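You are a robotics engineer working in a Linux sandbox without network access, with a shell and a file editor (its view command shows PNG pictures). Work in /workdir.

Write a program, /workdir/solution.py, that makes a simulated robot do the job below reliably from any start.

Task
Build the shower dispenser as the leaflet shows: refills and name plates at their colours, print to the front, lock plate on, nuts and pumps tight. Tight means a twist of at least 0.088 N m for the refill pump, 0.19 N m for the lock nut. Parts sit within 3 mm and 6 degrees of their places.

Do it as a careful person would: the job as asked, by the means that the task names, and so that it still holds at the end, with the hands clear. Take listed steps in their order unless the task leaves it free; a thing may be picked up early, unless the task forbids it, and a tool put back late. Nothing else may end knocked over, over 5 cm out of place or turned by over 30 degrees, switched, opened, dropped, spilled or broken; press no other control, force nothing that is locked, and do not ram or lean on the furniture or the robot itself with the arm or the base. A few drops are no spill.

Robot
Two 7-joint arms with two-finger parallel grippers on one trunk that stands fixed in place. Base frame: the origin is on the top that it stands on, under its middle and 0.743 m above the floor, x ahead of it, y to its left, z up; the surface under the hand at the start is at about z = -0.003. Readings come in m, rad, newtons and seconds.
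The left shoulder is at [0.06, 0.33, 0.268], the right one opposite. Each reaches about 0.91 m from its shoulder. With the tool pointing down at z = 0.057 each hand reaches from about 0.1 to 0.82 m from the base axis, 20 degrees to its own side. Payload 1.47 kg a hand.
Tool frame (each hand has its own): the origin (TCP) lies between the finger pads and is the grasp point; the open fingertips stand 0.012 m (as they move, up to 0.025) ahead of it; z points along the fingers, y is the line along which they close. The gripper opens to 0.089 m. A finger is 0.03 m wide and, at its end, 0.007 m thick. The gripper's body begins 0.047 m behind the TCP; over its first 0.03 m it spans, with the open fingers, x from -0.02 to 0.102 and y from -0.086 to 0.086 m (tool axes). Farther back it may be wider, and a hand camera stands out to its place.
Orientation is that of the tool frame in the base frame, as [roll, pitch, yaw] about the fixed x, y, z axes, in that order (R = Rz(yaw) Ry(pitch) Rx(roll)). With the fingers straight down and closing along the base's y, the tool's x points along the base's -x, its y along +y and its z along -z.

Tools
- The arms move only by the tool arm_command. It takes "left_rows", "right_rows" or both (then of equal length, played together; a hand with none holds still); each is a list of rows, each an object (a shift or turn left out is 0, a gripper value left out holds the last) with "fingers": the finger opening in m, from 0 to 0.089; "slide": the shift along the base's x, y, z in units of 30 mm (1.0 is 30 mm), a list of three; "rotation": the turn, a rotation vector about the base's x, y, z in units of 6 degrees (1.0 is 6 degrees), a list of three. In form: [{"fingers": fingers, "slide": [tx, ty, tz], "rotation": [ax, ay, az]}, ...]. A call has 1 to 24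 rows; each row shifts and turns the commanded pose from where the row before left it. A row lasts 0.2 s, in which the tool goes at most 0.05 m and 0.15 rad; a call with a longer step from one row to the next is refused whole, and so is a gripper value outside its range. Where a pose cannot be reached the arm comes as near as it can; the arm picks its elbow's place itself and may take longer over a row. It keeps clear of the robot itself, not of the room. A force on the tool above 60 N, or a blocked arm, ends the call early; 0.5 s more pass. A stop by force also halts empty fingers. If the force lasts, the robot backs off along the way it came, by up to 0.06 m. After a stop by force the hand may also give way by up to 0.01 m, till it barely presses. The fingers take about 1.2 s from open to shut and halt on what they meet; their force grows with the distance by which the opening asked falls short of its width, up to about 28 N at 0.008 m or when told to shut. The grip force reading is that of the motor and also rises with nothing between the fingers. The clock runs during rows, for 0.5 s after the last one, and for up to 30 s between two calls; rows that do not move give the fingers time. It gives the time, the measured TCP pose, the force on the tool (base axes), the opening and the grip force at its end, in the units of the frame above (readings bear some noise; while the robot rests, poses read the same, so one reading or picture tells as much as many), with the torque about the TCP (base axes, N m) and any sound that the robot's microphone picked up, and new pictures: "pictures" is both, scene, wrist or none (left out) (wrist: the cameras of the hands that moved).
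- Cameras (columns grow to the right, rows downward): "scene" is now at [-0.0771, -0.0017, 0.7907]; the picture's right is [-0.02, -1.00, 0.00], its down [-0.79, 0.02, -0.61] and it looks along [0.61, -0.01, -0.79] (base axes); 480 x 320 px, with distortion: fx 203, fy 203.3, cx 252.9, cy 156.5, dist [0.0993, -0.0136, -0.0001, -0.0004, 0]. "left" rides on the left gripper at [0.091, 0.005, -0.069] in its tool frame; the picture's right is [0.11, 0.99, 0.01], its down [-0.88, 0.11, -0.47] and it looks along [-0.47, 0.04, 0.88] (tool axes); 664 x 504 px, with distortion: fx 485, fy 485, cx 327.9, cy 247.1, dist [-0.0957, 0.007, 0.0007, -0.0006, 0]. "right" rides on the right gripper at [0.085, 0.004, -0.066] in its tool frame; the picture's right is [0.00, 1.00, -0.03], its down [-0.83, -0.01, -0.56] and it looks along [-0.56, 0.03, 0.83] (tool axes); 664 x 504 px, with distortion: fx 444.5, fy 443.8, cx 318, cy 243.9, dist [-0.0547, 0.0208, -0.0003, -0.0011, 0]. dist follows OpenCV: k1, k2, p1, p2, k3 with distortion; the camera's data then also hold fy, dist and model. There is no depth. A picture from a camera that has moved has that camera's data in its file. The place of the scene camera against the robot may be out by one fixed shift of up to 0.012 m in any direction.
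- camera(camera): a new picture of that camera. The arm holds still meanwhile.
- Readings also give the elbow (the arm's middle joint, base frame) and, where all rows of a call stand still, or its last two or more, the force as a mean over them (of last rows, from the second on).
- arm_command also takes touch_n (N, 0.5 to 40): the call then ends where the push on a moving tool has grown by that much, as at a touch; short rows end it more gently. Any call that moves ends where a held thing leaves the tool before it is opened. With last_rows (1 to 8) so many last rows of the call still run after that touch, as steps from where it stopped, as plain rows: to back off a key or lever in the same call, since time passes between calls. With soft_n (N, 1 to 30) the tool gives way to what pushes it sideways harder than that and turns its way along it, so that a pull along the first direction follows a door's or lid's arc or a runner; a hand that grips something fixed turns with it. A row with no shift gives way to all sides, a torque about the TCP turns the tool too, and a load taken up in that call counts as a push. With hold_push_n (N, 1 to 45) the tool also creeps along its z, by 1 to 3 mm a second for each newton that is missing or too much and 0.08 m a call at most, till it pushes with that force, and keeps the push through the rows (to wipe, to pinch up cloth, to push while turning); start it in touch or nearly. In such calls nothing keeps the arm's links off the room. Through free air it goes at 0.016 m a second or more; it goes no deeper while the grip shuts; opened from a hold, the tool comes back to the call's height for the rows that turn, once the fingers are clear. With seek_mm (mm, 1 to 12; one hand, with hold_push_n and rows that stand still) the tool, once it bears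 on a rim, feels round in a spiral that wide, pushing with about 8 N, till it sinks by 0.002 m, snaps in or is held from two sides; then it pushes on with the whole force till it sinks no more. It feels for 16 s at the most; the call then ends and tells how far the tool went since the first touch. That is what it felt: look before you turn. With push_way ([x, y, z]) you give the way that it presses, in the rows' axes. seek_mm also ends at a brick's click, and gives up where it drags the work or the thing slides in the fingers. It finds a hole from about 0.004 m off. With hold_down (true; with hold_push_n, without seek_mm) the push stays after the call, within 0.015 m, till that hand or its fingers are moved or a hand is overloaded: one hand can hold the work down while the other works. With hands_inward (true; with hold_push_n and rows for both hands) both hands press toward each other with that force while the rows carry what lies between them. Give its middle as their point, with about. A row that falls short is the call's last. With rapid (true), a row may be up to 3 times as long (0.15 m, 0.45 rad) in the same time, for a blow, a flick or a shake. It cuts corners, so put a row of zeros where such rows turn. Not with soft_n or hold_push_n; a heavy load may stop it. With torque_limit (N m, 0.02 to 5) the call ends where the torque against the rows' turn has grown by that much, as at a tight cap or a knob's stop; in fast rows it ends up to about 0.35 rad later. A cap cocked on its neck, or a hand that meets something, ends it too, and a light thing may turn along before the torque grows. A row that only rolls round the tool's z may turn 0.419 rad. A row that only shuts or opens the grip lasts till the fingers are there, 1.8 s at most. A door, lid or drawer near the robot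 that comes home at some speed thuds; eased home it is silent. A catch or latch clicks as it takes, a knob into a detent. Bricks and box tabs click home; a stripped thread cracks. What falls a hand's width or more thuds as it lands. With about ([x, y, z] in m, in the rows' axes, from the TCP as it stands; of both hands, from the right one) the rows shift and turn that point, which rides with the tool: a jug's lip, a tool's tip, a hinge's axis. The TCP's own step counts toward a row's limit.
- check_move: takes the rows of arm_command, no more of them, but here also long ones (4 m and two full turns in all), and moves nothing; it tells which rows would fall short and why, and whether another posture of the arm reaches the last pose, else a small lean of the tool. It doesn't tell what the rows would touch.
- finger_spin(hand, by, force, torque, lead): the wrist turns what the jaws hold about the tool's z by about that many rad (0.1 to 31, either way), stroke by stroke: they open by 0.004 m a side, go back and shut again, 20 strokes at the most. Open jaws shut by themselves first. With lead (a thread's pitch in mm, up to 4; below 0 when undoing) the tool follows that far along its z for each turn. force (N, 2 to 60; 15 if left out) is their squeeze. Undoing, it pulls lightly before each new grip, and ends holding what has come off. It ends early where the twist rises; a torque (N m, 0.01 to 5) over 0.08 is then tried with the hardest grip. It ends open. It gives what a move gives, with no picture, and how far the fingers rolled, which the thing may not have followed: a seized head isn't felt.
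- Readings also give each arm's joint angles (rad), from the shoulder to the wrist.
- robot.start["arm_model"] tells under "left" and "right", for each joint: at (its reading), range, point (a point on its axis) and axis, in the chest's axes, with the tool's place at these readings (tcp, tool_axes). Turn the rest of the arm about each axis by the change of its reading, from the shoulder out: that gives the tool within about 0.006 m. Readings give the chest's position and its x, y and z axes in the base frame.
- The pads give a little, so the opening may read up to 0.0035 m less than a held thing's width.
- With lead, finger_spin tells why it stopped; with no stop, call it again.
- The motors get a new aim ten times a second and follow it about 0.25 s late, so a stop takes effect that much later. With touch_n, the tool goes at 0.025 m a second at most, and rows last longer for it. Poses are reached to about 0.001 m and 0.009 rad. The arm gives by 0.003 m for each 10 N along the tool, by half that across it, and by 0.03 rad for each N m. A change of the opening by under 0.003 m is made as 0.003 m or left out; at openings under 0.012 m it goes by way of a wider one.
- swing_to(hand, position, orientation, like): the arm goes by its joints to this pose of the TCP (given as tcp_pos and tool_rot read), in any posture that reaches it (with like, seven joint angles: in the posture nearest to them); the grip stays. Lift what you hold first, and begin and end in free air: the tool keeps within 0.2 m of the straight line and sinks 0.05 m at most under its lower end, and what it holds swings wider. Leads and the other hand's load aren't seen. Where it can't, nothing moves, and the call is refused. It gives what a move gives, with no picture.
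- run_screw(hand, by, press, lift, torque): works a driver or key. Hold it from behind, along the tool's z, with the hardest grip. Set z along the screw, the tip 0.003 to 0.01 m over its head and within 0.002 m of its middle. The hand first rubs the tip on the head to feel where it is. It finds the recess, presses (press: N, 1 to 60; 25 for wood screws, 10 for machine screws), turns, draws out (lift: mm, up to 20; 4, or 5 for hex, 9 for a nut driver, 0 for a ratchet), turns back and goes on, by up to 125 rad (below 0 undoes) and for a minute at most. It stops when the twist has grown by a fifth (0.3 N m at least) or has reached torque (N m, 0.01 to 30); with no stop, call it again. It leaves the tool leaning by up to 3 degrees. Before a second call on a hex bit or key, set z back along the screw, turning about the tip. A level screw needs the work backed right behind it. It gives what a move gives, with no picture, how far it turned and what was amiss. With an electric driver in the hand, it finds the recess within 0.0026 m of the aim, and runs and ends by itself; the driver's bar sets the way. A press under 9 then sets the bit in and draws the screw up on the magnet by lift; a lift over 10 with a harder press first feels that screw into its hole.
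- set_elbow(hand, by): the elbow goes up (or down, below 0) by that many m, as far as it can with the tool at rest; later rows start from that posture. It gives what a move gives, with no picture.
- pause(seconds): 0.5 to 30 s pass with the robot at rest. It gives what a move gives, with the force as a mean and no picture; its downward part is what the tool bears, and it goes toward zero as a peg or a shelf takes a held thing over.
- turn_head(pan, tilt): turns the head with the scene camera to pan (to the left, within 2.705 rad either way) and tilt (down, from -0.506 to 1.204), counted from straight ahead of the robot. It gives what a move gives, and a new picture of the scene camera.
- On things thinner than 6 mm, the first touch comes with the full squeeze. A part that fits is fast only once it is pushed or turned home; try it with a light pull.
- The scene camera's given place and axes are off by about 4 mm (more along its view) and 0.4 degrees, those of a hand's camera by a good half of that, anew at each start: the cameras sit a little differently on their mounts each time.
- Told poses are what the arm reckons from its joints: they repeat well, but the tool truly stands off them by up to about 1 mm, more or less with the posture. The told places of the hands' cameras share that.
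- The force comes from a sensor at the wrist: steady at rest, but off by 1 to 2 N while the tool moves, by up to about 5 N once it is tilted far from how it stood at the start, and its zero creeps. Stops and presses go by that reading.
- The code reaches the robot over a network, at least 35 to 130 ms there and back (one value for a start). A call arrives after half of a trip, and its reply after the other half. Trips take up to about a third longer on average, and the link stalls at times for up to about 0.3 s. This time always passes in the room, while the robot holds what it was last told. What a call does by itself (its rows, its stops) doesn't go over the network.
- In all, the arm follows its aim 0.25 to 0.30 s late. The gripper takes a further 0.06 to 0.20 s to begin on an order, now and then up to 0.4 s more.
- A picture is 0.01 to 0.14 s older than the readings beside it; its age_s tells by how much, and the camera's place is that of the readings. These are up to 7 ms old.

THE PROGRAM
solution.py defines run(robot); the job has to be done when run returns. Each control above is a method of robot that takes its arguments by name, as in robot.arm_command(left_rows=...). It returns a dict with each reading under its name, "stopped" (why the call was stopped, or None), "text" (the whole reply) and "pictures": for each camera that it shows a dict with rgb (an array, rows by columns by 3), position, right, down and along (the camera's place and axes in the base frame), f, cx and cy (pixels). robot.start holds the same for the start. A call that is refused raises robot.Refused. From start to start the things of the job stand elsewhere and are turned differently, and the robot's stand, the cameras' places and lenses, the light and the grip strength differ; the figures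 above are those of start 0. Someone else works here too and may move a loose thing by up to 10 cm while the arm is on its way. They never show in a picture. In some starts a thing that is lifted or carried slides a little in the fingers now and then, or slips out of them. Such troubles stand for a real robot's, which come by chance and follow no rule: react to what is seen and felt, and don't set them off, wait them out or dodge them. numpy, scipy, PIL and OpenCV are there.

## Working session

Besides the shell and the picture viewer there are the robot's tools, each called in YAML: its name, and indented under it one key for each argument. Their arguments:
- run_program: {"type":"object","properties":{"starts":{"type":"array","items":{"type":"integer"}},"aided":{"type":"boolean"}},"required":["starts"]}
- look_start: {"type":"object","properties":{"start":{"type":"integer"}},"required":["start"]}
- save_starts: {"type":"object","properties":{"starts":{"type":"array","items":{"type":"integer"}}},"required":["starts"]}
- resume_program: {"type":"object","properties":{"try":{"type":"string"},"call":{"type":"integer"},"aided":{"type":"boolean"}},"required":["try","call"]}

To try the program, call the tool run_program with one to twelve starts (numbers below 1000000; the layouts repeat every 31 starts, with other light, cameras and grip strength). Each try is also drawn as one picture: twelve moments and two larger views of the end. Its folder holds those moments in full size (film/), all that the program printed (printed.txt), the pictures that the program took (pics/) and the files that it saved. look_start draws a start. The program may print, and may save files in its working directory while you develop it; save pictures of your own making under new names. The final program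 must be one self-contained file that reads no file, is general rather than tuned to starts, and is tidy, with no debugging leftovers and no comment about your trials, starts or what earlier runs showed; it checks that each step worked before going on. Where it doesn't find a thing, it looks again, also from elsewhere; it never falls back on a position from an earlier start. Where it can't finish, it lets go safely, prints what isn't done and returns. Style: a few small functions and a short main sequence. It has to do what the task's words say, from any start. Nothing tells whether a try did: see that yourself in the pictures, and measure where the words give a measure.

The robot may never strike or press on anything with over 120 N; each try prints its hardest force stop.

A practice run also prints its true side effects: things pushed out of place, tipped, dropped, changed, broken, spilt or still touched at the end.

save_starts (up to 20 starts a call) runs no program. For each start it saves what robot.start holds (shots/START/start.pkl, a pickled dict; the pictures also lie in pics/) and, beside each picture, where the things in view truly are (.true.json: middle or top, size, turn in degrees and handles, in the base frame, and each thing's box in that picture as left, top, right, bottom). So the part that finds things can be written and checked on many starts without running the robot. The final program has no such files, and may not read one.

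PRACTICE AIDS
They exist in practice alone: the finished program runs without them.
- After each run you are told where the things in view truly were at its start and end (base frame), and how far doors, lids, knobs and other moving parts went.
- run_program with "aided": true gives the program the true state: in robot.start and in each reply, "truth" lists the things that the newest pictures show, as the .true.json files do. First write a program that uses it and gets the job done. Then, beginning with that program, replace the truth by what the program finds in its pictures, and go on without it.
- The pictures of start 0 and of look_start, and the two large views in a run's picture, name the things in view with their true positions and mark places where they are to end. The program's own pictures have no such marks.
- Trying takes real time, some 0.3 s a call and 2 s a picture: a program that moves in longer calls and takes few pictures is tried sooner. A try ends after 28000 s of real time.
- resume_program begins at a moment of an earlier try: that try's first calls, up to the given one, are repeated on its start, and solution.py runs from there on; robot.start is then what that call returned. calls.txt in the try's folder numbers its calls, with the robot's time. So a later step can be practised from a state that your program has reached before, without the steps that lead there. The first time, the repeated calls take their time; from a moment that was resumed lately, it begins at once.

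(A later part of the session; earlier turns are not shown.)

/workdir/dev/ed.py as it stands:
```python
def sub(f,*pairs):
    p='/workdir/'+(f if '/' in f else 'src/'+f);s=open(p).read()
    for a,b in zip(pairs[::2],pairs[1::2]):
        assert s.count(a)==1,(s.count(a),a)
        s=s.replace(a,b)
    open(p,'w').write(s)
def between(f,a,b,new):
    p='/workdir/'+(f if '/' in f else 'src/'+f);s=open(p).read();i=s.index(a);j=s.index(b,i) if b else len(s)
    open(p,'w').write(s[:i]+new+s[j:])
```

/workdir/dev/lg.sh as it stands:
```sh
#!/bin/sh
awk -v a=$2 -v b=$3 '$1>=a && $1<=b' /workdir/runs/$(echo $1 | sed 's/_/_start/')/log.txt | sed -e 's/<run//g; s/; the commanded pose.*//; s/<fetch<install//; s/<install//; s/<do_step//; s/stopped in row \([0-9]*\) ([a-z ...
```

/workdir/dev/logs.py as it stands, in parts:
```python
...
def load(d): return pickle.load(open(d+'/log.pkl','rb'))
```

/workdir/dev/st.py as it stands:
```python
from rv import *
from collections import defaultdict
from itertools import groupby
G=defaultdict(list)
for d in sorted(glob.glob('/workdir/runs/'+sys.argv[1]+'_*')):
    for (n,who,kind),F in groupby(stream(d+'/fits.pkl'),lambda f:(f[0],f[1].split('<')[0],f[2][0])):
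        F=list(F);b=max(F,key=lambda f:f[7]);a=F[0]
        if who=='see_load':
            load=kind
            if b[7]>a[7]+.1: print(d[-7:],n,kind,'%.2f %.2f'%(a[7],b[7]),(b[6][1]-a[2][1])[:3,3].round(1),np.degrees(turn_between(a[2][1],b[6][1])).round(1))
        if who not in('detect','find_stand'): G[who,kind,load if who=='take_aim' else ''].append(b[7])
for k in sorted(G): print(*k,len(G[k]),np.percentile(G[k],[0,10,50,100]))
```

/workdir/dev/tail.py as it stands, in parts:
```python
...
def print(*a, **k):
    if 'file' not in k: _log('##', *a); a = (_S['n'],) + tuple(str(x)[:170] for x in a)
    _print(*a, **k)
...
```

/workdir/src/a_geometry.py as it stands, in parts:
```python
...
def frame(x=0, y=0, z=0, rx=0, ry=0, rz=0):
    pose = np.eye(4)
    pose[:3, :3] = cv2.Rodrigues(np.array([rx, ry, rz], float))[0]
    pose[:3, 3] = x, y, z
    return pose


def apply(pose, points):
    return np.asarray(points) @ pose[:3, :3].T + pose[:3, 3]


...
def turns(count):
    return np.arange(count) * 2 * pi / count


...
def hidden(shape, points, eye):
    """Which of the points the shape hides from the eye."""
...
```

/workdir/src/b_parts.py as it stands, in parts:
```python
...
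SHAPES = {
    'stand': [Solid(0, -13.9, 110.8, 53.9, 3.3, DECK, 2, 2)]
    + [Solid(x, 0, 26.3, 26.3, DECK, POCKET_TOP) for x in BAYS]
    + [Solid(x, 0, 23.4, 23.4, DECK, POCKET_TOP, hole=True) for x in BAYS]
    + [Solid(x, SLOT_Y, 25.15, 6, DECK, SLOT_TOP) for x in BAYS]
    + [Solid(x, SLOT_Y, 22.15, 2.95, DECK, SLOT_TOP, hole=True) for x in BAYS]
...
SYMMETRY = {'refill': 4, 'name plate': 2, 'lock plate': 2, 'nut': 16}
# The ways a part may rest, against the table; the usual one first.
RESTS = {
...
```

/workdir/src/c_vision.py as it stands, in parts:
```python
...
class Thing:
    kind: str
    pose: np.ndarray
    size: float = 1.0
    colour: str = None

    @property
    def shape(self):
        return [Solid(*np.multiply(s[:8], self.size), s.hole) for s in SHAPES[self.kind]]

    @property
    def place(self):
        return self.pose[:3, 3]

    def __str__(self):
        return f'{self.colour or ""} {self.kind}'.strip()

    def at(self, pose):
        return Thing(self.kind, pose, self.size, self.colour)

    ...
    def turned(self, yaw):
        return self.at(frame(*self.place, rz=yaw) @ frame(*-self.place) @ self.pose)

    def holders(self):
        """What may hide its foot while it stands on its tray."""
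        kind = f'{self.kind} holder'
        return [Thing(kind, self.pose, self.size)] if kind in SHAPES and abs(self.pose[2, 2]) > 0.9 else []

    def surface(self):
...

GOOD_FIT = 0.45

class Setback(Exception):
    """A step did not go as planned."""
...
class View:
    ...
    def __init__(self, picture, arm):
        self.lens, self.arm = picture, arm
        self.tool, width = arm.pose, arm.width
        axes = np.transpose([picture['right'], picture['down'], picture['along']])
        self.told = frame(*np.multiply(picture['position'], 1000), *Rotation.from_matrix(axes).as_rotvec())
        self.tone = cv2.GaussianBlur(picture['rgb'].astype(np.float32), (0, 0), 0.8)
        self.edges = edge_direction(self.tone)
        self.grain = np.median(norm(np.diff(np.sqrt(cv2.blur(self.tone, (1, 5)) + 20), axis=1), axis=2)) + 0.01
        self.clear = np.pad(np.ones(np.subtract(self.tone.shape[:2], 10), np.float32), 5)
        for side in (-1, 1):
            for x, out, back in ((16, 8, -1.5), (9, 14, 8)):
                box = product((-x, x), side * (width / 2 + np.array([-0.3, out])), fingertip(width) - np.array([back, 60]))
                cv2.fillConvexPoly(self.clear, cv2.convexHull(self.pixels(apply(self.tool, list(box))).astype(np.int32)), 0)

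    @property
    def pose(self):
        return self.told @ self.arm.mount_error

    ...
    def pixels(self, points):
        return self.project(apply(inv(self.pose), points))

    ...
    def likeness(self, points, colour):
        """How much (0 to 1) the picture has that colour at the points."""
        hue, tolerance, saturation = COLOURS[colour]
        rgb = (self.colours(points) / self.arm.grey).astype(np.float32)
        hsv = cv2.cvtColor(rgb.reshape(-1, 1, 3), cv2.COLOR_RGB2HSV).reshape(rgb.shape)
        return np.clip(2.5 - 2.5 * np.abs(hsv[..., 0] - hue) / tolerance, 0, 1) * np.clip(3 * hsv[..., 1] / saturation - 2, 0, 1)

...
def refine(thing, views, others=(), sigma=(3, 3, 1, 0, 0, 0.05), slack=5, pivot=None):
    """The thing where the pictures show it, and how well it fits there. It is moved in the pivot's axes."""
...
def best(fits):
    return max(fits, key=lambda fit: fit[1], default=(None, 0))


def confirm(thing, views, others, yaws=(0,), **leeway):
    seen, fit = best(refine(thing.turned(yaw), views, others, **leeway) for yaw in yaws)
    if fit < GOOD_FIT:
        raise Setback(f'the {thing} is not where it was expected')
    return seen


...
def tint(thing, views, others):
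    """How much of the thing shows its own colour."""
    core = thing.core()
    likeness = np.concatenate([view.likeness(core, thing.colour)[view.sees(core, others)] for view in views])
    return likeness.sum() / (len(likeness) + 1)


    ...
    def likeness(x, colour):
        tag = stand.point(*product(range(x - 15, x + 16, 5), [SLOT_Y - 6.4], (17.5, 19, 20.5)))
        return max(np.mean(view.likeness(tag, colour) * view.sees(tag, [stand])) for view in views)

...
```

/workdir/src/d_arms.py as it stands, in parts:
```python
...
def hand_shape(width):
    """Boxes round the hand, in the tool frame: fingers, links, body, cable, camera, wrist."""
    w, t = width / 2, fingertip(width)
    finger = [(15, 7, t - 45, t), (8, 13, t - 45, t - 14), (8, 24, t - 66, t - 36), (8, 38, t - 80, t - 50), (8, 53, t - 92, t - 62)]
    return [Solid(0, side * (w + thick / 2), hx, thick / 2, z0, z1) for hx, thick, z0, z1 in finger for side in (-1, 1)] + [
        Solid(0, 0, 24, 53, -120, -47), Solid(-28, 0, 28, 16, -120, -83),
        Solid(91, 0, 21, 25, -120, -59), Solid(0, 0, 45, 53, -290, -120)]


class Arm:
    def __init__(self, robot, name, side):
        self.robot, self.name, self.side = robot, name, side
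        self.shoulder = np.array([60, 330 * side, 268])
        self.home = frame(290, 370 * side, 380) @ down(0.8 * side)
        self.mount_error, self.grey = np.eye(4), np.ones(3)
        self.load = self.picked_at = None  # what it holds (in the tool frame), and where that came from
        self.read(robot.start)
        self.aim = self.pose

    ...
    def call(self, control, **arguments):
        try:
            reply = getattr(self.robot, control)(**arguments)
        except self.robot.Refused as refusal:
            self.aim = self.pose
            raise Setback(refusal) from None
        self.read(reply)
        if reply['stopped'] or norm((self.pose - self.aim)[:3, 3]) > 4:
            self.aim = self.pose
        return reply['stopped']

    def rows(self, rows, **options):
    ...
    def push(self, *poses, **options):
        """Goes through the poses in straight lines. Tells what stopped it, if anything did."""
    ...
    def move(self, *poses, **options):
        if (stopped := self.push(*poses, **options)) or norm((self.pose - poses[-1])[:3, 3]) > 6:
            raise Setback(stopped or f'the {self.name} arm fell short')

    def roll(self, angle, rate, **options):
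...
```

```bash
cd /workdir && cat dev/t16.py dev/t17.py dev/kin.py; grep -h REFUSED runs/024_start{37,43,52}/log.txt | sed 's/np.float64//g' | cut -c1-620 | awk 'NR==1||NR==4||NR==7'; python3 -c "
import pickle;m=pickle.load(open('shots/0/start.pkl','rb'))['arm_model']['left'];print([j['range'] for j in m['joints']] if 'joints' in m else m)"
```

```text
from rv import *
import re
kind=sys.argv[1]
for d in sorted(glob.glob('/workdir/runs/'+sys.argv[2]+'_*')):
    F=list(stream(d+'/fits.pkl'));cur=None;o=[]
    for l in open(d+'/log.txt'):
        m=re.match(r'(\d+) \d+ +(insert|grip<let_go)\S* ([lr]) \[(.*?)\] y(\S+)',l)
        if not m: continue
        n=int(m[1])-1;fs=[f for f in F if f[0]==n];p=np.fromstring(m[4],sep=' ')
        if m[2]=='insert' and any(f[2][0]=='stand' for f in fs):
            cur=fs[0][2][0]==kind
            if cur:
                st=Thing(*[f for f in fs if f[2][0]=='stand'][0][6]);p0=p;y0=float(m[5]);a=fs[0];b=max(fs[1:5],key=lambda f:f[7]);sl=b[7]>a[7]+.12
                o.append(f'| {n}{m[3]}'+(' slid %.1f'%(st.pose[:3,1]@(b[6][1]-a[6][1])[:3,3]) if sl else ''))
        elif cur and m[2]!='insert': o.append(str((st.pose[:3,:3].T@(p-p0)).round(1).tolist())+' %.1f'%(float(m[5])-y0))
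    if o: print(d[-2:],*o)
from rv import *
def mk(g):
    def nearest_edges(self, pixels, normals, reach):
        steps = np.arange(-reach - 1, reach + 1.01, 0.5)
        lines = pixels[:, None] + normals[:, None] * steps[:, None]
        along = (normals[:, ::-1] * [1, -1])[:, None]
        raw = sum(sample(self.tone, lines + k * along) for k in (-2, -1, 0, 1, 2)) / 5 + 20
        profile = raw**g/(2*g)/raw.mean(1,keepdims=True)**(g-.5)
        slope = norm(profile[:, 2:] - profile[:, :-2], axis=2)
        before, here, after = slope[:, :-2], slope[:, 1:-1], slope[:, 2:]
        score = ((here > before) & (here >= after)) * np.sqrt(here) * np.exp(-(steps[2:-2] / reach) ** 2)
        offset = steps[2:-2] + 0.25 * (after - before) / np.maximum(2 * here - before - after, 1e-6)
        top = np.arange(len(score)), score.argmax(1)
        strength = (score[top] > 0) * np.clip(here[top] / self.grain / 3 - 0.7, 0, 1)
        return np.where(strength > 0, offset[top], 0), strength
    return nearest_edges
P=[];I=[]
for r in '34 41 42 45 49 52 54 55 57 58'.split():
    R=Run('024_'+r);F=[f for f in R.F if f[1].startswith('see_load<take') and f[2][0]=='name plate' and f[5]['slack']==0]
    P+=[(R.fit(a),R.fit(b)) for a,b in zip(F,F[1:]) if b[0]==a[0]+3][:2]
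    for k in ('refill','pump','lock plate','nut','name plate'): I+=[R.fit(f) for f in [f for f in R.F if f[1].startswith('pick') and f[2][0]==k][:1]]
    I+=[R.fit(f) for f in [f for f in R.F if f[1].startswith('take_aim') and f[2][0]=='stand'][1:2]]
for g in (.5,1,1.5,2,2.5):
    View.nearest_edges=mk(g);D=[];S=[]
    for a,b in P:
        z=[]
        for f in a,b:
            t,sh=refine(f.thing,f.views,f.others,sigma=(3,.3,3,0,.004,.02),slack=0,pivot=f.k['pivot']);z.append(apply(inv(f.views[0].tool),t.place)[2]);S.append(sh)
        D.append(z[0]-z[1])
    print(g,'%.2f %.2f'%(np.mean(D),np.std(D)),'%.2f'%np.mean(S),{k:round(float(np.mean([refine(f.thing,f.views,f.others,**f.k)[1] for f in I if f.thing.kind==k])),2) for k in set(f.thing.kind for f in I)})
import numpy as np,pickle
from scipy.spatial.transform import Rotation as Rot
from scipy.optimize import least_squares
M=pickle.load(open('/workdir/shots/0/start.pkl','rb'))['arm_model']
def fk(h,q):
    m=M[h];R=np.eye(3);p=np.zeros(3)
    for a,pt,ax,x in zip(m['at'],m['point'],m['axis'],q):
        r=Rot.from_rotvec(np.array(ax)*(x-a)).as_matrix(); p=p+R@(pt-r@pt);R=R@r
    return p+R@m['tcp']+[0,0,.2681],R@np.array(m['tool_axes']).T
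def planar(h,r,z):
    def f(x):
        p,R=fk(h,[0,x[0],0,x[1],0,x[2],0]);return [p[0]-.06-r,p[2]-z,R[0,2]]
    s=least_squares(f,[0.2,1.8,1.0]);x=s.x
    return np.array([0,x[0],0,x[1],0,x[2],0]),s.cost
if __name__=='__main__':
  for a,b in (((.3,.27),(.66,.27)),((.4,.27),(.6,.27)),((.3,.35),(.7,.17)),((.25,.3),(.5,.2)),((.3,.05),(.7,.05))):
    qa,ca=planar('left',*a);qb,cb=planar('left',*b)
    print(qa.round(2),qb.round(2),round(cb,7),[fk('left',qa+(qb-qa)*t)[0][[0,2]].round(3).tolist() for t in np.linspace(0,1,5)])
56 88 REFUSED swing_to {'hand': 'right', 'position': [(0.3852567816618222), (0.20192847858514162), (0.22)], 'orientation': [(3.141592653589793), (0.34999999999999987), (2.089245086147959)], 'like': [(1.1331887973659127), 0.2, 0, 1.8, 0, 1, (-0.9560562887820465)]} it found no way there; nothing moved
17 28 REFUSED swing_to {'hand': 'left', 'position': [(0.33310264917151766), (-0.22777736542772992), (0.22)], 'orientation': [(3.1415926535897927), (0.3500000000000001), (-2.1522080587307566)], 'like': [(1.224808430005369), 0.2, 0, 1.8, 0, 1, (-0.9273996287253876)]} it found no way there; nothing moved
185 342 REFUSED swing_to {'hand': 'left', 'position': [(0.5915330879366704), (-0.0365441870483347), (0.23671143577649637)], 'orientation': [(3.141592653589793), (0.10000000000000009), (0.2531514480723067)], 'like': [(0.575557531655948), 0.2, 0, 1.8, 0, 1, (0.8287089797282547)]} it found no way there; nothing moved
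{'at': [0.76934, -0.40247, -0.16825, 2.12721, -0.06528, 1.41354, -2.5145], 'range': [[-3.05433, 3.05433], [-2.02458, 2.05949], [-3.05433, 3.05433], [-0.05236, 3.15905], [-3.05433, 3.05433], [-1.65806, 3.10669], [-3.05433, 3.05433]], 'point': [[0.06, 0.33, 0.0], [0.06, 0.33, 0.0], [-0.0225, 0.4098, 0.2696], [0.0179, 0.383, 0.2899], [0.3051, 0.1822, 0.3122], [0.3051, 0.1822, 0.3122], [0.3666, 0.1378, 0.2151]], 'axis': [[0.0, 0.0, -1.0], [0.6956, 0.7184, 0.0], [0.2814, -0.2725, -0.9201], [0.5752, 0.8154, -0.0656], [-0.8009, 0.5776, 0.1579], [0.5848, 0.8112, -0.0012], [0.0018, 0.0003, 1.0]], 'slides': [False, False, False, False, False, False, False], 'tcp': [0.3663, 0.1377, 0.0653], 'tool_axes': [[-1.0, -0.0025, 0.0018], [-0.0025, 1.0, -0.0003], [-0.0018, -0.0003, -1.0]]}
```

```bash
cd /workdir && dev/lg.sh 024_52 170 192 170 | grep -v "picture\|FIT"; dev/lg.sh 024_37 50 57 170 | grep -v "picture\|FIT";  dev/lg.sh 024_43 10 18 170 | grep -v "picture\|FIT"; grep -c REFUSED runs/02*/log.txt | grep -v ":0"
```

```text
172 317 swing<fly<travel r [611.1 -210.4 219.8] y11.9 F [-0.3, -0.3, -0.2] T 0.0 w88.9 [0.2 0.3 -0. 1.6 0. 1.2 0. ] 
174 318 PLAN ('left', 'orange name plate', array([-90. , 5.7]), [(array([12. , 65.8]), '-2.0'), (array([10.5, 65.8]), '0.8')]) dt0.3
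175 321 swing<fly<park r [289.9 -370.3 380.6] y-45.8 F [-0.4, -0.1, -0.1] T 0.0 w88.9 [-0.2 -0.8 0. 2.3 -0. 1.7 0.6] 
176 325 swing<fly<travel l [466.1 -215.9 219.8] y-167.4 F [-0.6, -0.1, 0.8] T 0.01 w88.9 [1. 0.8 0. 0.9 -0.1 1.4 -1.9] 
177 326 move<fly<travel l [475.4 -229.2 220. ] y-167.3 F [-0.3, -0.1, 0.8] T 0.0 w88.9 
178 327 grip<pick l [475.6 -227.9 220.3] y-167.3 F [-0.7, -0.3, 0.1] T 0.01 w66.1 
179 334 move<descend<pick l [482.1 -237.8 61.2] y-167.3 F [-0.4, 0.0, 0.5] T 0.01 w66.1 
182 337 move<pick l [481.8 -238.3 38.3] y-167.3 F [-0.1, 0.1, 0.3] T 0.01 w66.1 
183 339 grip<pick l [481.9 -238.4 38.6] y-167.3 F [-0.4, -0.2, 0.6] T 0.01 w42.0 
184 342 move<fly<travel l [471.9 -224.9 236.1] y-167.3 F [-0.6, -0.6, 1.1] T 0.02 w42.0 
185 342 REFUSED swing_to {'hand': 'left', 'position': [(0.5915330879366704), (-0.0365441870483347), (0.23671143577649637)], 'orientation': [(3.141592653589793), (0.100000
185 342 SETBACK call<swing<fly it found no way there; nothing moved
185 342 ## Once more, as it found no way there; nothing moved.
186 342 move<fly<travel l [471.8 -224.4 236.6] y-167.3 F [-0.7, -0.2, 0.1] T 0.0 w42.0 
187 346 swing<fly<travel l [591.7 -36.2 236.2] y14.6 F [-0.6, -0.4, 0.3] T 0.0 w42.0 [0.6 0.8 -0. 0.9 0.1 1.5 0.8] 
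188 347 move<fly<travel l [605.1 -45.2 236.6] y14.5 F [-0.4, 0.0, -0.3] T 0.01 w42.0 
191 357 move<descend<insert l [624.2 -58.1 70.5] y14.0 F [-0.6, 0.4, 0.3] T 0.0 w42.0 
52 86 swing<fly<travel r [603.2 62. 219.4] y29.7 F [0.2, 0.0, -0.1] T 0.01 w88.7 [0.6 0.8 0. 0.9 -0. 1.4 0.1] 
53 87 move<fly<travel r [605.3 63.3 219.9] y29.6 F [-0.1, 0.3, -0.2] T 0.0 w88.7 
56 88 REFUSED swing_to {'hand': 'right', 'position': [(0.3852567816618222), (0.20192847858514162), (0.22)], 'orientation': [(3.141592653589793), (0.34999999999999987), (2
56 88 SETBACK call<swing<fly it found no way there; nothing moved
56 88 ## Once more, as it found no way there; nothing moved.
57 89 move<fly<park r [605.2 63.3 220.6] y29.6 F [0.2, 0.1, -0.3] T 0.01 w88.7 
11 24 swing<fly<travel l [437.2 -73.1 340.1] y-34.2 F [0.1, -0.4, -0.6] T -0.01 w88.9 [0.8 0.3 0. 1.4 -0. 1.5 0.2] 
14 27 swing<fly<travel l [436.8 74. 340.1] y34.6 F [0.1, -0.1, 0.1] T 0.0 w88.9 [0.7 -0.1 -0.1 1.8 -0. 1.4 1.2] 
17 28 REFUSED swing_to {'hand': 'left', 'position': [(0.33310264917151766), (-0.22777736542772992), (0.22)], 'orientation': [(3.1415926535897927), (0.3500000000000001), (
17 28 SETBACK call<swing<fly it found no way there; nothing moved
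17 28 ## Once more, as it found no way there; nothing moved.
18 30 swing<fly<travel l [480.2 129.8 340. ] y89.9 F [0.0, -0.4, -0.4] T 0.0 w88.9 [0.6 -0. -0.1 1.8 -0. 1.4 2. ] 
runs/022_start37/log.txt:1
runs/022_start43/log.txt:1
runs/024_start37/log.txt:3
runs/024_start43/log.txt:3
runs/024_start52/log.txt:1
```

```bash
cd /workdir && cat runs/02[24]*/log.txt | grep "FIT detect" | sed 's/.*detect<survey//; s/<[a-z<>_]*//; s/\[.*//; s/orange\|purple\|teal\|brass//' | python3 -c "
import sys,collections,numpy as np
G=collections.defaultdict(list)
for l in sys.stdin:
    w=l.split();G[' '.join(w[:-1])].append(float(w[-1]))
for k,v in G.items(): print(k,len(v),sorted(v)[:16],np.median(v))"; python3 dev/st.py 024 | tail -32
```

```text
refill 61 [0.35, 0.35, 0.35, 0.36, 0.37, 0.39, 0.39, 0.4, 0.42, 0.44, 0.56, 0.73, 0.73, 0.75, 0.76, 0.77] 0.84
lock plate 121 [0.42, 0.43, 0.44, 0.45, 0.45, 0.46, 0.46, 0.48, 0.48, 0.48, 0.49, 0.49, 0.49, 0.49, 0.49, 0.49] 0.58
pump 287 [0.35, 0.35, 0.35, 0.37, 0.37, 0.37, 0.37, 0.37, 0.37, 0.39, 0.39, 0.39, 0.42, 0.45, 0.45, 0.46] 0.69
name plate 158 [0.25, 0.26, 0.27, 0.29, 0.31, 0.35, 0.35, 0.36, 0.36, 0.36, 0.37, 0.37, 0.38, 0.38, 0.39, 0.39] 0.7
nut 246 [0.35, 0.35, 0.35, 0.35, 0.35, 0.35, 0.35, 0.35, 0.36, 0.36, 0.36, 0.36, 0.36, 0.36, 0.36, 0.37] 0.705
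start57 305 nut 0.55 0.72 [ 1.   0.3 -2.3] [ 0.  -0.1 -0. ]
start58 101 refill 0.39 0.69 [ 0.  -0.3 -5.6] [-0. -0. -0.]
start58 237 name plate 0.76 0.86 [-0.4 -0.6  0.5] [-0.6  0.3 -0.3]
start58 440 nut 0.59 0.73 [-2.7  1.5 -4.2] [1.4 2.4 0. ]
start58 444 nut 0.51 0.71 [-0.1  0.1  0.2] [ 1.4  2.4 -0. ]
check_seat lock plate  9 [0.8  0.81 0.87 0.91]
check_seat name plate  32 [0.13 0.57 0.76 0.93]
check_seat nut  7 [0.59 0.6  0.65 0.71]
check_seat pump  14 [0.71 0.73 0.8  0.84]
check_seat refill  36 [0.   0.   0.8  0.91]
inspect lock plate  22 [0.55 0.56 0.93 0.98]
inspect name plate  39 [0.   0.87 0.9  0.94]
inspect nut  22 [0.14 0.19 0.7  0.84]
inspect pump  11 [0.76 0.77 0.8  0.87]
inspect refill  32 [0.85 0.9  0.92 0.95]
pick lock plate  16 [0.89 0.9  0.91 0.96]
pick name plate  32 [0.6  0.7  0.79 0.93]
pick nut  13 [0.   0.29 0.7  0.78]
pick pump  11 [0.76 0.79 0.82 0.88]
pick refill  30 [0.67 0.76 0.81 0.9 ]
see_load lock plate  39 [0.75 0.76 0.86 0.94]
see_load name plate  95 [0.69 0.8  0.9  0.94]
see_load nut  29 [0.55 0.64 0.69 0.9 ]
see_load pump  49 [0.65 0.74 0.78 0.87]
see_load refill  61 [0.14 0.67 0.78 0.88]
survey stand  49 [0.71 0.72 0.77 0.91]
take_aim refill pump 39 [0.   0.   0.   0.89]
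take_aim stand lock plate 32 [0.   0.   0.   0.91]
take_aim stand name plate 70 [0.61 0.69 0.77 0.86]
take_aim stand nut 24 [0.65 0.7  0.78 0.86]
take_aim stand pump 39 [0.56 0.76 0.83 0.92]
take_aim stand refill 60 [0.69 0.74 0.81 0.9 ]
```

```bash
cd /workdir && cat runs/024*/log.txt | grep "FIT detect" | sed 's/.*detect<survey//; s/<[a-z<>_]*//; s/\[.*//; s/orange\|purple\|teal\|brass//' | python3 -c "
import sys,collections,numpy as np
G=collections.defaultdict(list)
for l in sys.stdin:
    w=l.split();G[' '.join(w[:-1])].append(float(w[-1]))
for k,v in G.items(): print(k,len(v),sorted(v)[:16],np.median(v))"; grep -h "FIT inspect.*\(lock plate\|nut\) 0.[0-5]" runs/024*/log.txt -H | cut -c1-150; grep "FIT check_seat.*refill 0.[0-4]" runs/024*/log.txt | cut -c1-100 | head -4; grep "FIT take_aim.*refill 0.[0-4]" runs/024*/log.txt | cut -c1-20 | uniq -c
```

```text
refill 30 [0.82, 0.83, 0.84, 0.84, 0.84, 0.84, 0.85, 0.85, 0.85, 0.85, 0.87, 0.87, 0.87, 0.87, 0.89, 0.89] 0.89
lock plate 33 [0.6, 0.61, 0.62, 0.62, 0.63, 0.84, 0.85, 0.85, 0.88, 0.88, 0.88, 0.88, 0.88, 0.88, 0.88, 0.89] 0.89
pump 143 [0.42, 0.45, 0.45, 0.46, 0.64, 0.65, 0.66, 0.66, 0.67, 0.67, 0.67, 0.67, 0.68, 0.68, 0.69, 0.69] 0.74
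name plate 39 [0.25, 0.26, 0.27, 0.29, 0.31, 0.49, 0.5, 0.56, 0.7, 0.74, 0.76, 0.77, 0.79, 0.81, 0.82, 0.82] 0.84
nut 85 [0.5, 0.5, 0.51, 0.54, 0.58, 0.59, 0.59, 0.63, 0.66, 0.67, 0.67, 0.68, 0.68, 0.69, 0.7, 0.7] 0.78
runs/024_start49/log.txt:802 1299 FIT inspect<run<run brass nut 0.46 [ 418.9 -458.1    0.6] [-6.6  0. ] d [ 0.2 -1.5 -1.1] [0.  0.  0.4]
runs/024_start49/log.txt:835 1362 FIT inspect<run<run brass nut 0.46 [ 418.8 -458.     0.9] [-6.9  0. ] d [ 0.1 -1.5 -0.6] [0.  0.  0.1]
runs/024_start55/log.txt:371 677 FIT inspect<run<run lock plate 0.56 [264.6 100.3   6.3] [84.3  0. ] d [ 2.6 -3.6  0.2] [ 0.   0.  -0.1]
runs/024_start55/log.txt:415 757 FIT inspect<run<run lock plate 0.55 [264.6 100.3   6.4] [84.3  0. ] d [ 2.5 -3.8  0.3] [0.  0.  0.1]
runs/024_start55/log.txt:443 810 FIT inspect<run<run lock plate 0.56 [263.3  99.5   4.7] [84.3  0. ] d [ 1.4 -4.5 -1.4] [0. 0. 0.]
runs/024_start55/log.txt:471 862 FIT inspect<run<run lock plate 0.58 [264.2  99.8   5.9] [84.3  0. ] d [ 2.3 -1.9 -0.3] [0.  0.  0.1]
runs/024_start57/log.txt:341 613 FIT inspect<run<run brass nut 0.16 [ 330.3 -472.1    4.1] [7. 0.] d [ 2.8 -1.3  0.5] [0.  0.  0.1]
runs/024_start57/log.txt:367 660 FIT inspect<run<run brass nut 0.14 [ 330.3 -472.3    3.6] [7. 0.] d [ 3.3 -1.1  0.4] [0.  0.  0.1]
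runs/024_start57/log.txt:393 707 FIT inspect<run<run brass nut 0.15 [ 330.  -472.4    3.5] [6.9 0. ] d [ 3.2 -1.   0.4] [0.  0.  0.1]
runs/024_start41/log.txt:174 318 FIT check_seat<run<run orange refill 0.00 [495.  -41.1  11.5] [54.1
runs/024_start45/log.txt:138 242 FIT check_seat<run<run purple refill 0.00 [547.5  31.6   9.1] [-21.
runs/024_start45/log.txt:167 292 FIT check_seat<run<run orange refill 0.00 [491.7  52.5   8.7] [-20.
runs/024_start54/log.txt:139 258 FIT check_seat<run<run purple refill 0.00 [560.2 -33.5  10.6] [-144
     12 runs/024_start41/log
      6 runs/024_start54/log
     10 runs/024_start58/log
```

```bash
cd /workdir && rm -rf /tmp/src_024 && cp -r src /tmp/src_024 && PYTHONPATH=dev python3 -B - <<'EOF'
from ed import *
between('b_parts.py', "# The ways a part may rest", None, '''# The height above the table at which a part is laid out, and the ways it may rest after a fall.
LAID_OUT = {'refill': 3.5, 'lock plate': 15.5, 'pump': 56, 'name plate': 3, 'nut': 3}
LYING = {kind: frame(z=SHAPES[kind][0].hy, rx=-pi / 2) for kind in ('refill', 'pump', 'name plate', 'nut')}
FALLEN = {kind: [frame(), rest] for kind, rest in LYING.items()} | {
    'lock plate': [frame()], 'pump': [LYING['pump'] @ frame(rz=roll) for roll in turns(3)]}
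# How a part is held: the tool's yaws and pitches against it, and the height of the fingertips with
# the width there, for a part that stands and for one that lies. Then the heights above its seat at
# which it enters and is let go, and how far it has to go straight up to be free.
Hold = namedtuple('Hold', 'yaws pitches standing lying entry release rise')
HOLDS = {
    'refill': Hold(turns(4), (0, 0.2, -0.2), (66, 45.2), (50, 45.2), 20, 0, 125),
    'name plate': Hold(turns(2) - pi / 2, (0, 0.1, -0.1, 0.25, -0.25), (18, 43), (2, 43), 12, 6, 30),
    'lock plate': Hold(turns(2), (0,), (-7, 39.2), None, 21, 7, 35),
    'nut': Hold(turns(16), (0, 0.15, -0.15, 0.3, -0.3, -0.55), (2, 26), (1, 26), 16, 7, 30),
    'pump': Hold(np.add.outer(turns(2) - pi / 2, [0, -0.25, 0.25]).ravel(), (0,), (21, 21.2), (-4, 30.4), 13, 6.7, 70),
}
# For turning a part: the height of the fingertips, the opening that clears it all round, and the twist (N m) that is tight.
Thread = namedtuple('Thread', 'tips opening twist')
THREADS = {'nut': Thread(3, 32, 0.19), 'pump': Thread(27, 49, 0.088)}
''')
sub('c_vision.py',
"""    def holders(self):
        \"\"\"What may hide its foot while it stands on its tray.\"\"\"
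        kind = f'{self.kind} holder'
        return [Thing(kind, self.pose, self.size)] if kind in SHAPES and abs(self.pose[2, 2]) > 0.9 else []
""",
"""    def flipped(self):
        return self.at(self.pose @ frame(z=self.shape[0].z1, ry=pi))

    def holders(self):
        \"\"\"What may hide its foot while it stands on its tray.\"\"\"
        kind = f'{self.kind} holder'
        return [Thing(kind, self.pose, self.size)] if kind in SHAPES and self.upright else []
""",
"""    def __str__(self):""",
"""    @property
    def upright(self):
        return self.pose[2, 2] > 0.7

    def __str__(self):""",
"""                cv2.fillConvexPoly(self.clear, cv2.convexHull(self.pixels(apply(self.tool, list(box))).astype(np.int32)), 0)
""",
"""                self.blank(apply(self.tool, list(box)))

    def blank(self, points):
        \"\"\"From now on, what lies behind these points counts as hidden.\"\"\"
        cv2.fillConvexPoly(self.clear, cv2.convexHull(self.pixels(points).astype(np.int32)), 0)
""",
"    return likeness.sum() / (len(likeness) + 1)", "    return (likeness.sum() + 0.5) / (len(likeness) + 1)",
"""def confirm(thing, views, others, yaws=(0,), **leeway):
    seen, fit = best(refine(thing.turned(yaw), views, others, **leeway) for yaw in yaws)
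    if fit < GOOD_FIT:""",
"""def confirm(thing, views, others, yaws=(0,), least=FAIR_FIT, **leeway):
    seen, fit = best(refine(thing.turned(yaw), views, others, **leeway) for yaw in yaws)
    if fit < least:""",
"GOOD_FIT = 0.45", "FAIR_FIT, GOOD_FIT = 0.45, 0.65")
sub('d_arms.py',
"(8, 13, t - 45, t - 14)", "(8, 13, t - 45, t - 8)",
"frame(290, 370 * side, 380)", "frame(270, 370 * side, 560)",
"""        if reply['stopped'] or norm((self.pose - self.aim)[:3, 3]) > 4:
            self.aim = self.pose
        return reply['stopped']
""",
"""        if reply['stopped']:
            self.aim = self.pose
        if self.load and (self.width < 15 or 'left the tool' in (reply['stopped'] or '')):
            lost, self.load = self.load, None
            raise Dropped(f'the {lost} slipped out of the fingers')
        return reply['stopped']
""",
"""        if (stopped := self.push(*poses, **options)) or norm((self.pose - poses[-1])[:3, 3]) > 6:
            raise Setback(stopped or f'the {self.name} arm fell short')
""",
"""        \"\"\"Goes through free air, and makes up for what it falls short.\"\"\"
        for way, tolerance in ((poses, 1.6), (poses[-1:], 5)):
            if stopped := self.push(*way, **options):
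                raise Setback(stopped)
            if norm((self.pose - self.aim)[:3, 3]) < tolerance:
                return
            self.aim = self.pose
        raise Setback(f'the {self.name} arm fell short')
""",
"class Arm:", '''class Dropped(Setback):
    """The hand has lost its load."""


class Arm:''')
EOF
grep -n "GOOD_FIT\|RESTS\|\.travel\b\|THREADS\|HOLDS" src/*.py | cut -c1-140
```

```text
src/b_parts.py:44:HOLDS = {
src/b_parts.py:53:THREADS = {'nut': Thread(3, 32, 0.19), 'pump': Thread(27, 49, 0.088)}
src/c_vision.py:56:FAIR_FIT, GOOD_FIT = 0.45, 0.65
src/e_bench.py:66:        self.travel(arm, arm.within_reach(pose, margin=20))
src/e_bench.py:126:    for rest in RESTS[part.kind]:
src/e_bench.py:133:        if fit > GOOD_FIT:
src/e_bench.py:147:    for part in sorted(bench.wanted, key=lambda part: list(RESTS).index(part.kind)):
src/f_handling.py:12:    hold, tool = HOLDS[part.kind], pose @ grasp
src/f_handling.py:33:    hold = HOLDS[part.kind]
src/f_handling.py:95:    bench.travel(arm, part.pose @ grasp)
src/f_handling.py:103:    if abs(arm.width - HOLDS[part.kind].width * part.size) > 2.5:
src/f_handling.py:142:    bench.travel(arm, pose @ inv(arm.load.pose))
src/f_handling.py:152:    arm, entry = plan.arm, HOLDS[plan.part.kind].entry * plan.part.size
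src/f_handling.py:160:    bench.travel(arm, tool(0))
src/f_handling.py:181:        if fit > GOOD_FIT and norm(seen.place - part.place) < 3:
src/f_handling.py:195:    arm.grip(THREADS[part.kind].opening * part.size)
src/f_handling.py:216:        arm.grip(0 if snug else HOLDS[part.kind].width * part.size - 2)
src/f_handling.py:218:        tight = snug and tighten(arm, slack + THREADS[part.kind].twist)
src/f_handling.py:221:            arm.grip(THREADS[part.kind].opening * part.size + 6)
src/f_handling.py:233:    part.pose = frame(z=THREADS[part.kind].travel * part.size) @ part.pose
src/g_job.py:16:    start = job.seat @ frame(z=THREADS[kind].travel * job.part.size) if kind in THREADS else job.seat
src/g_job.py:64:        if job.part.kind in THREADS:
```

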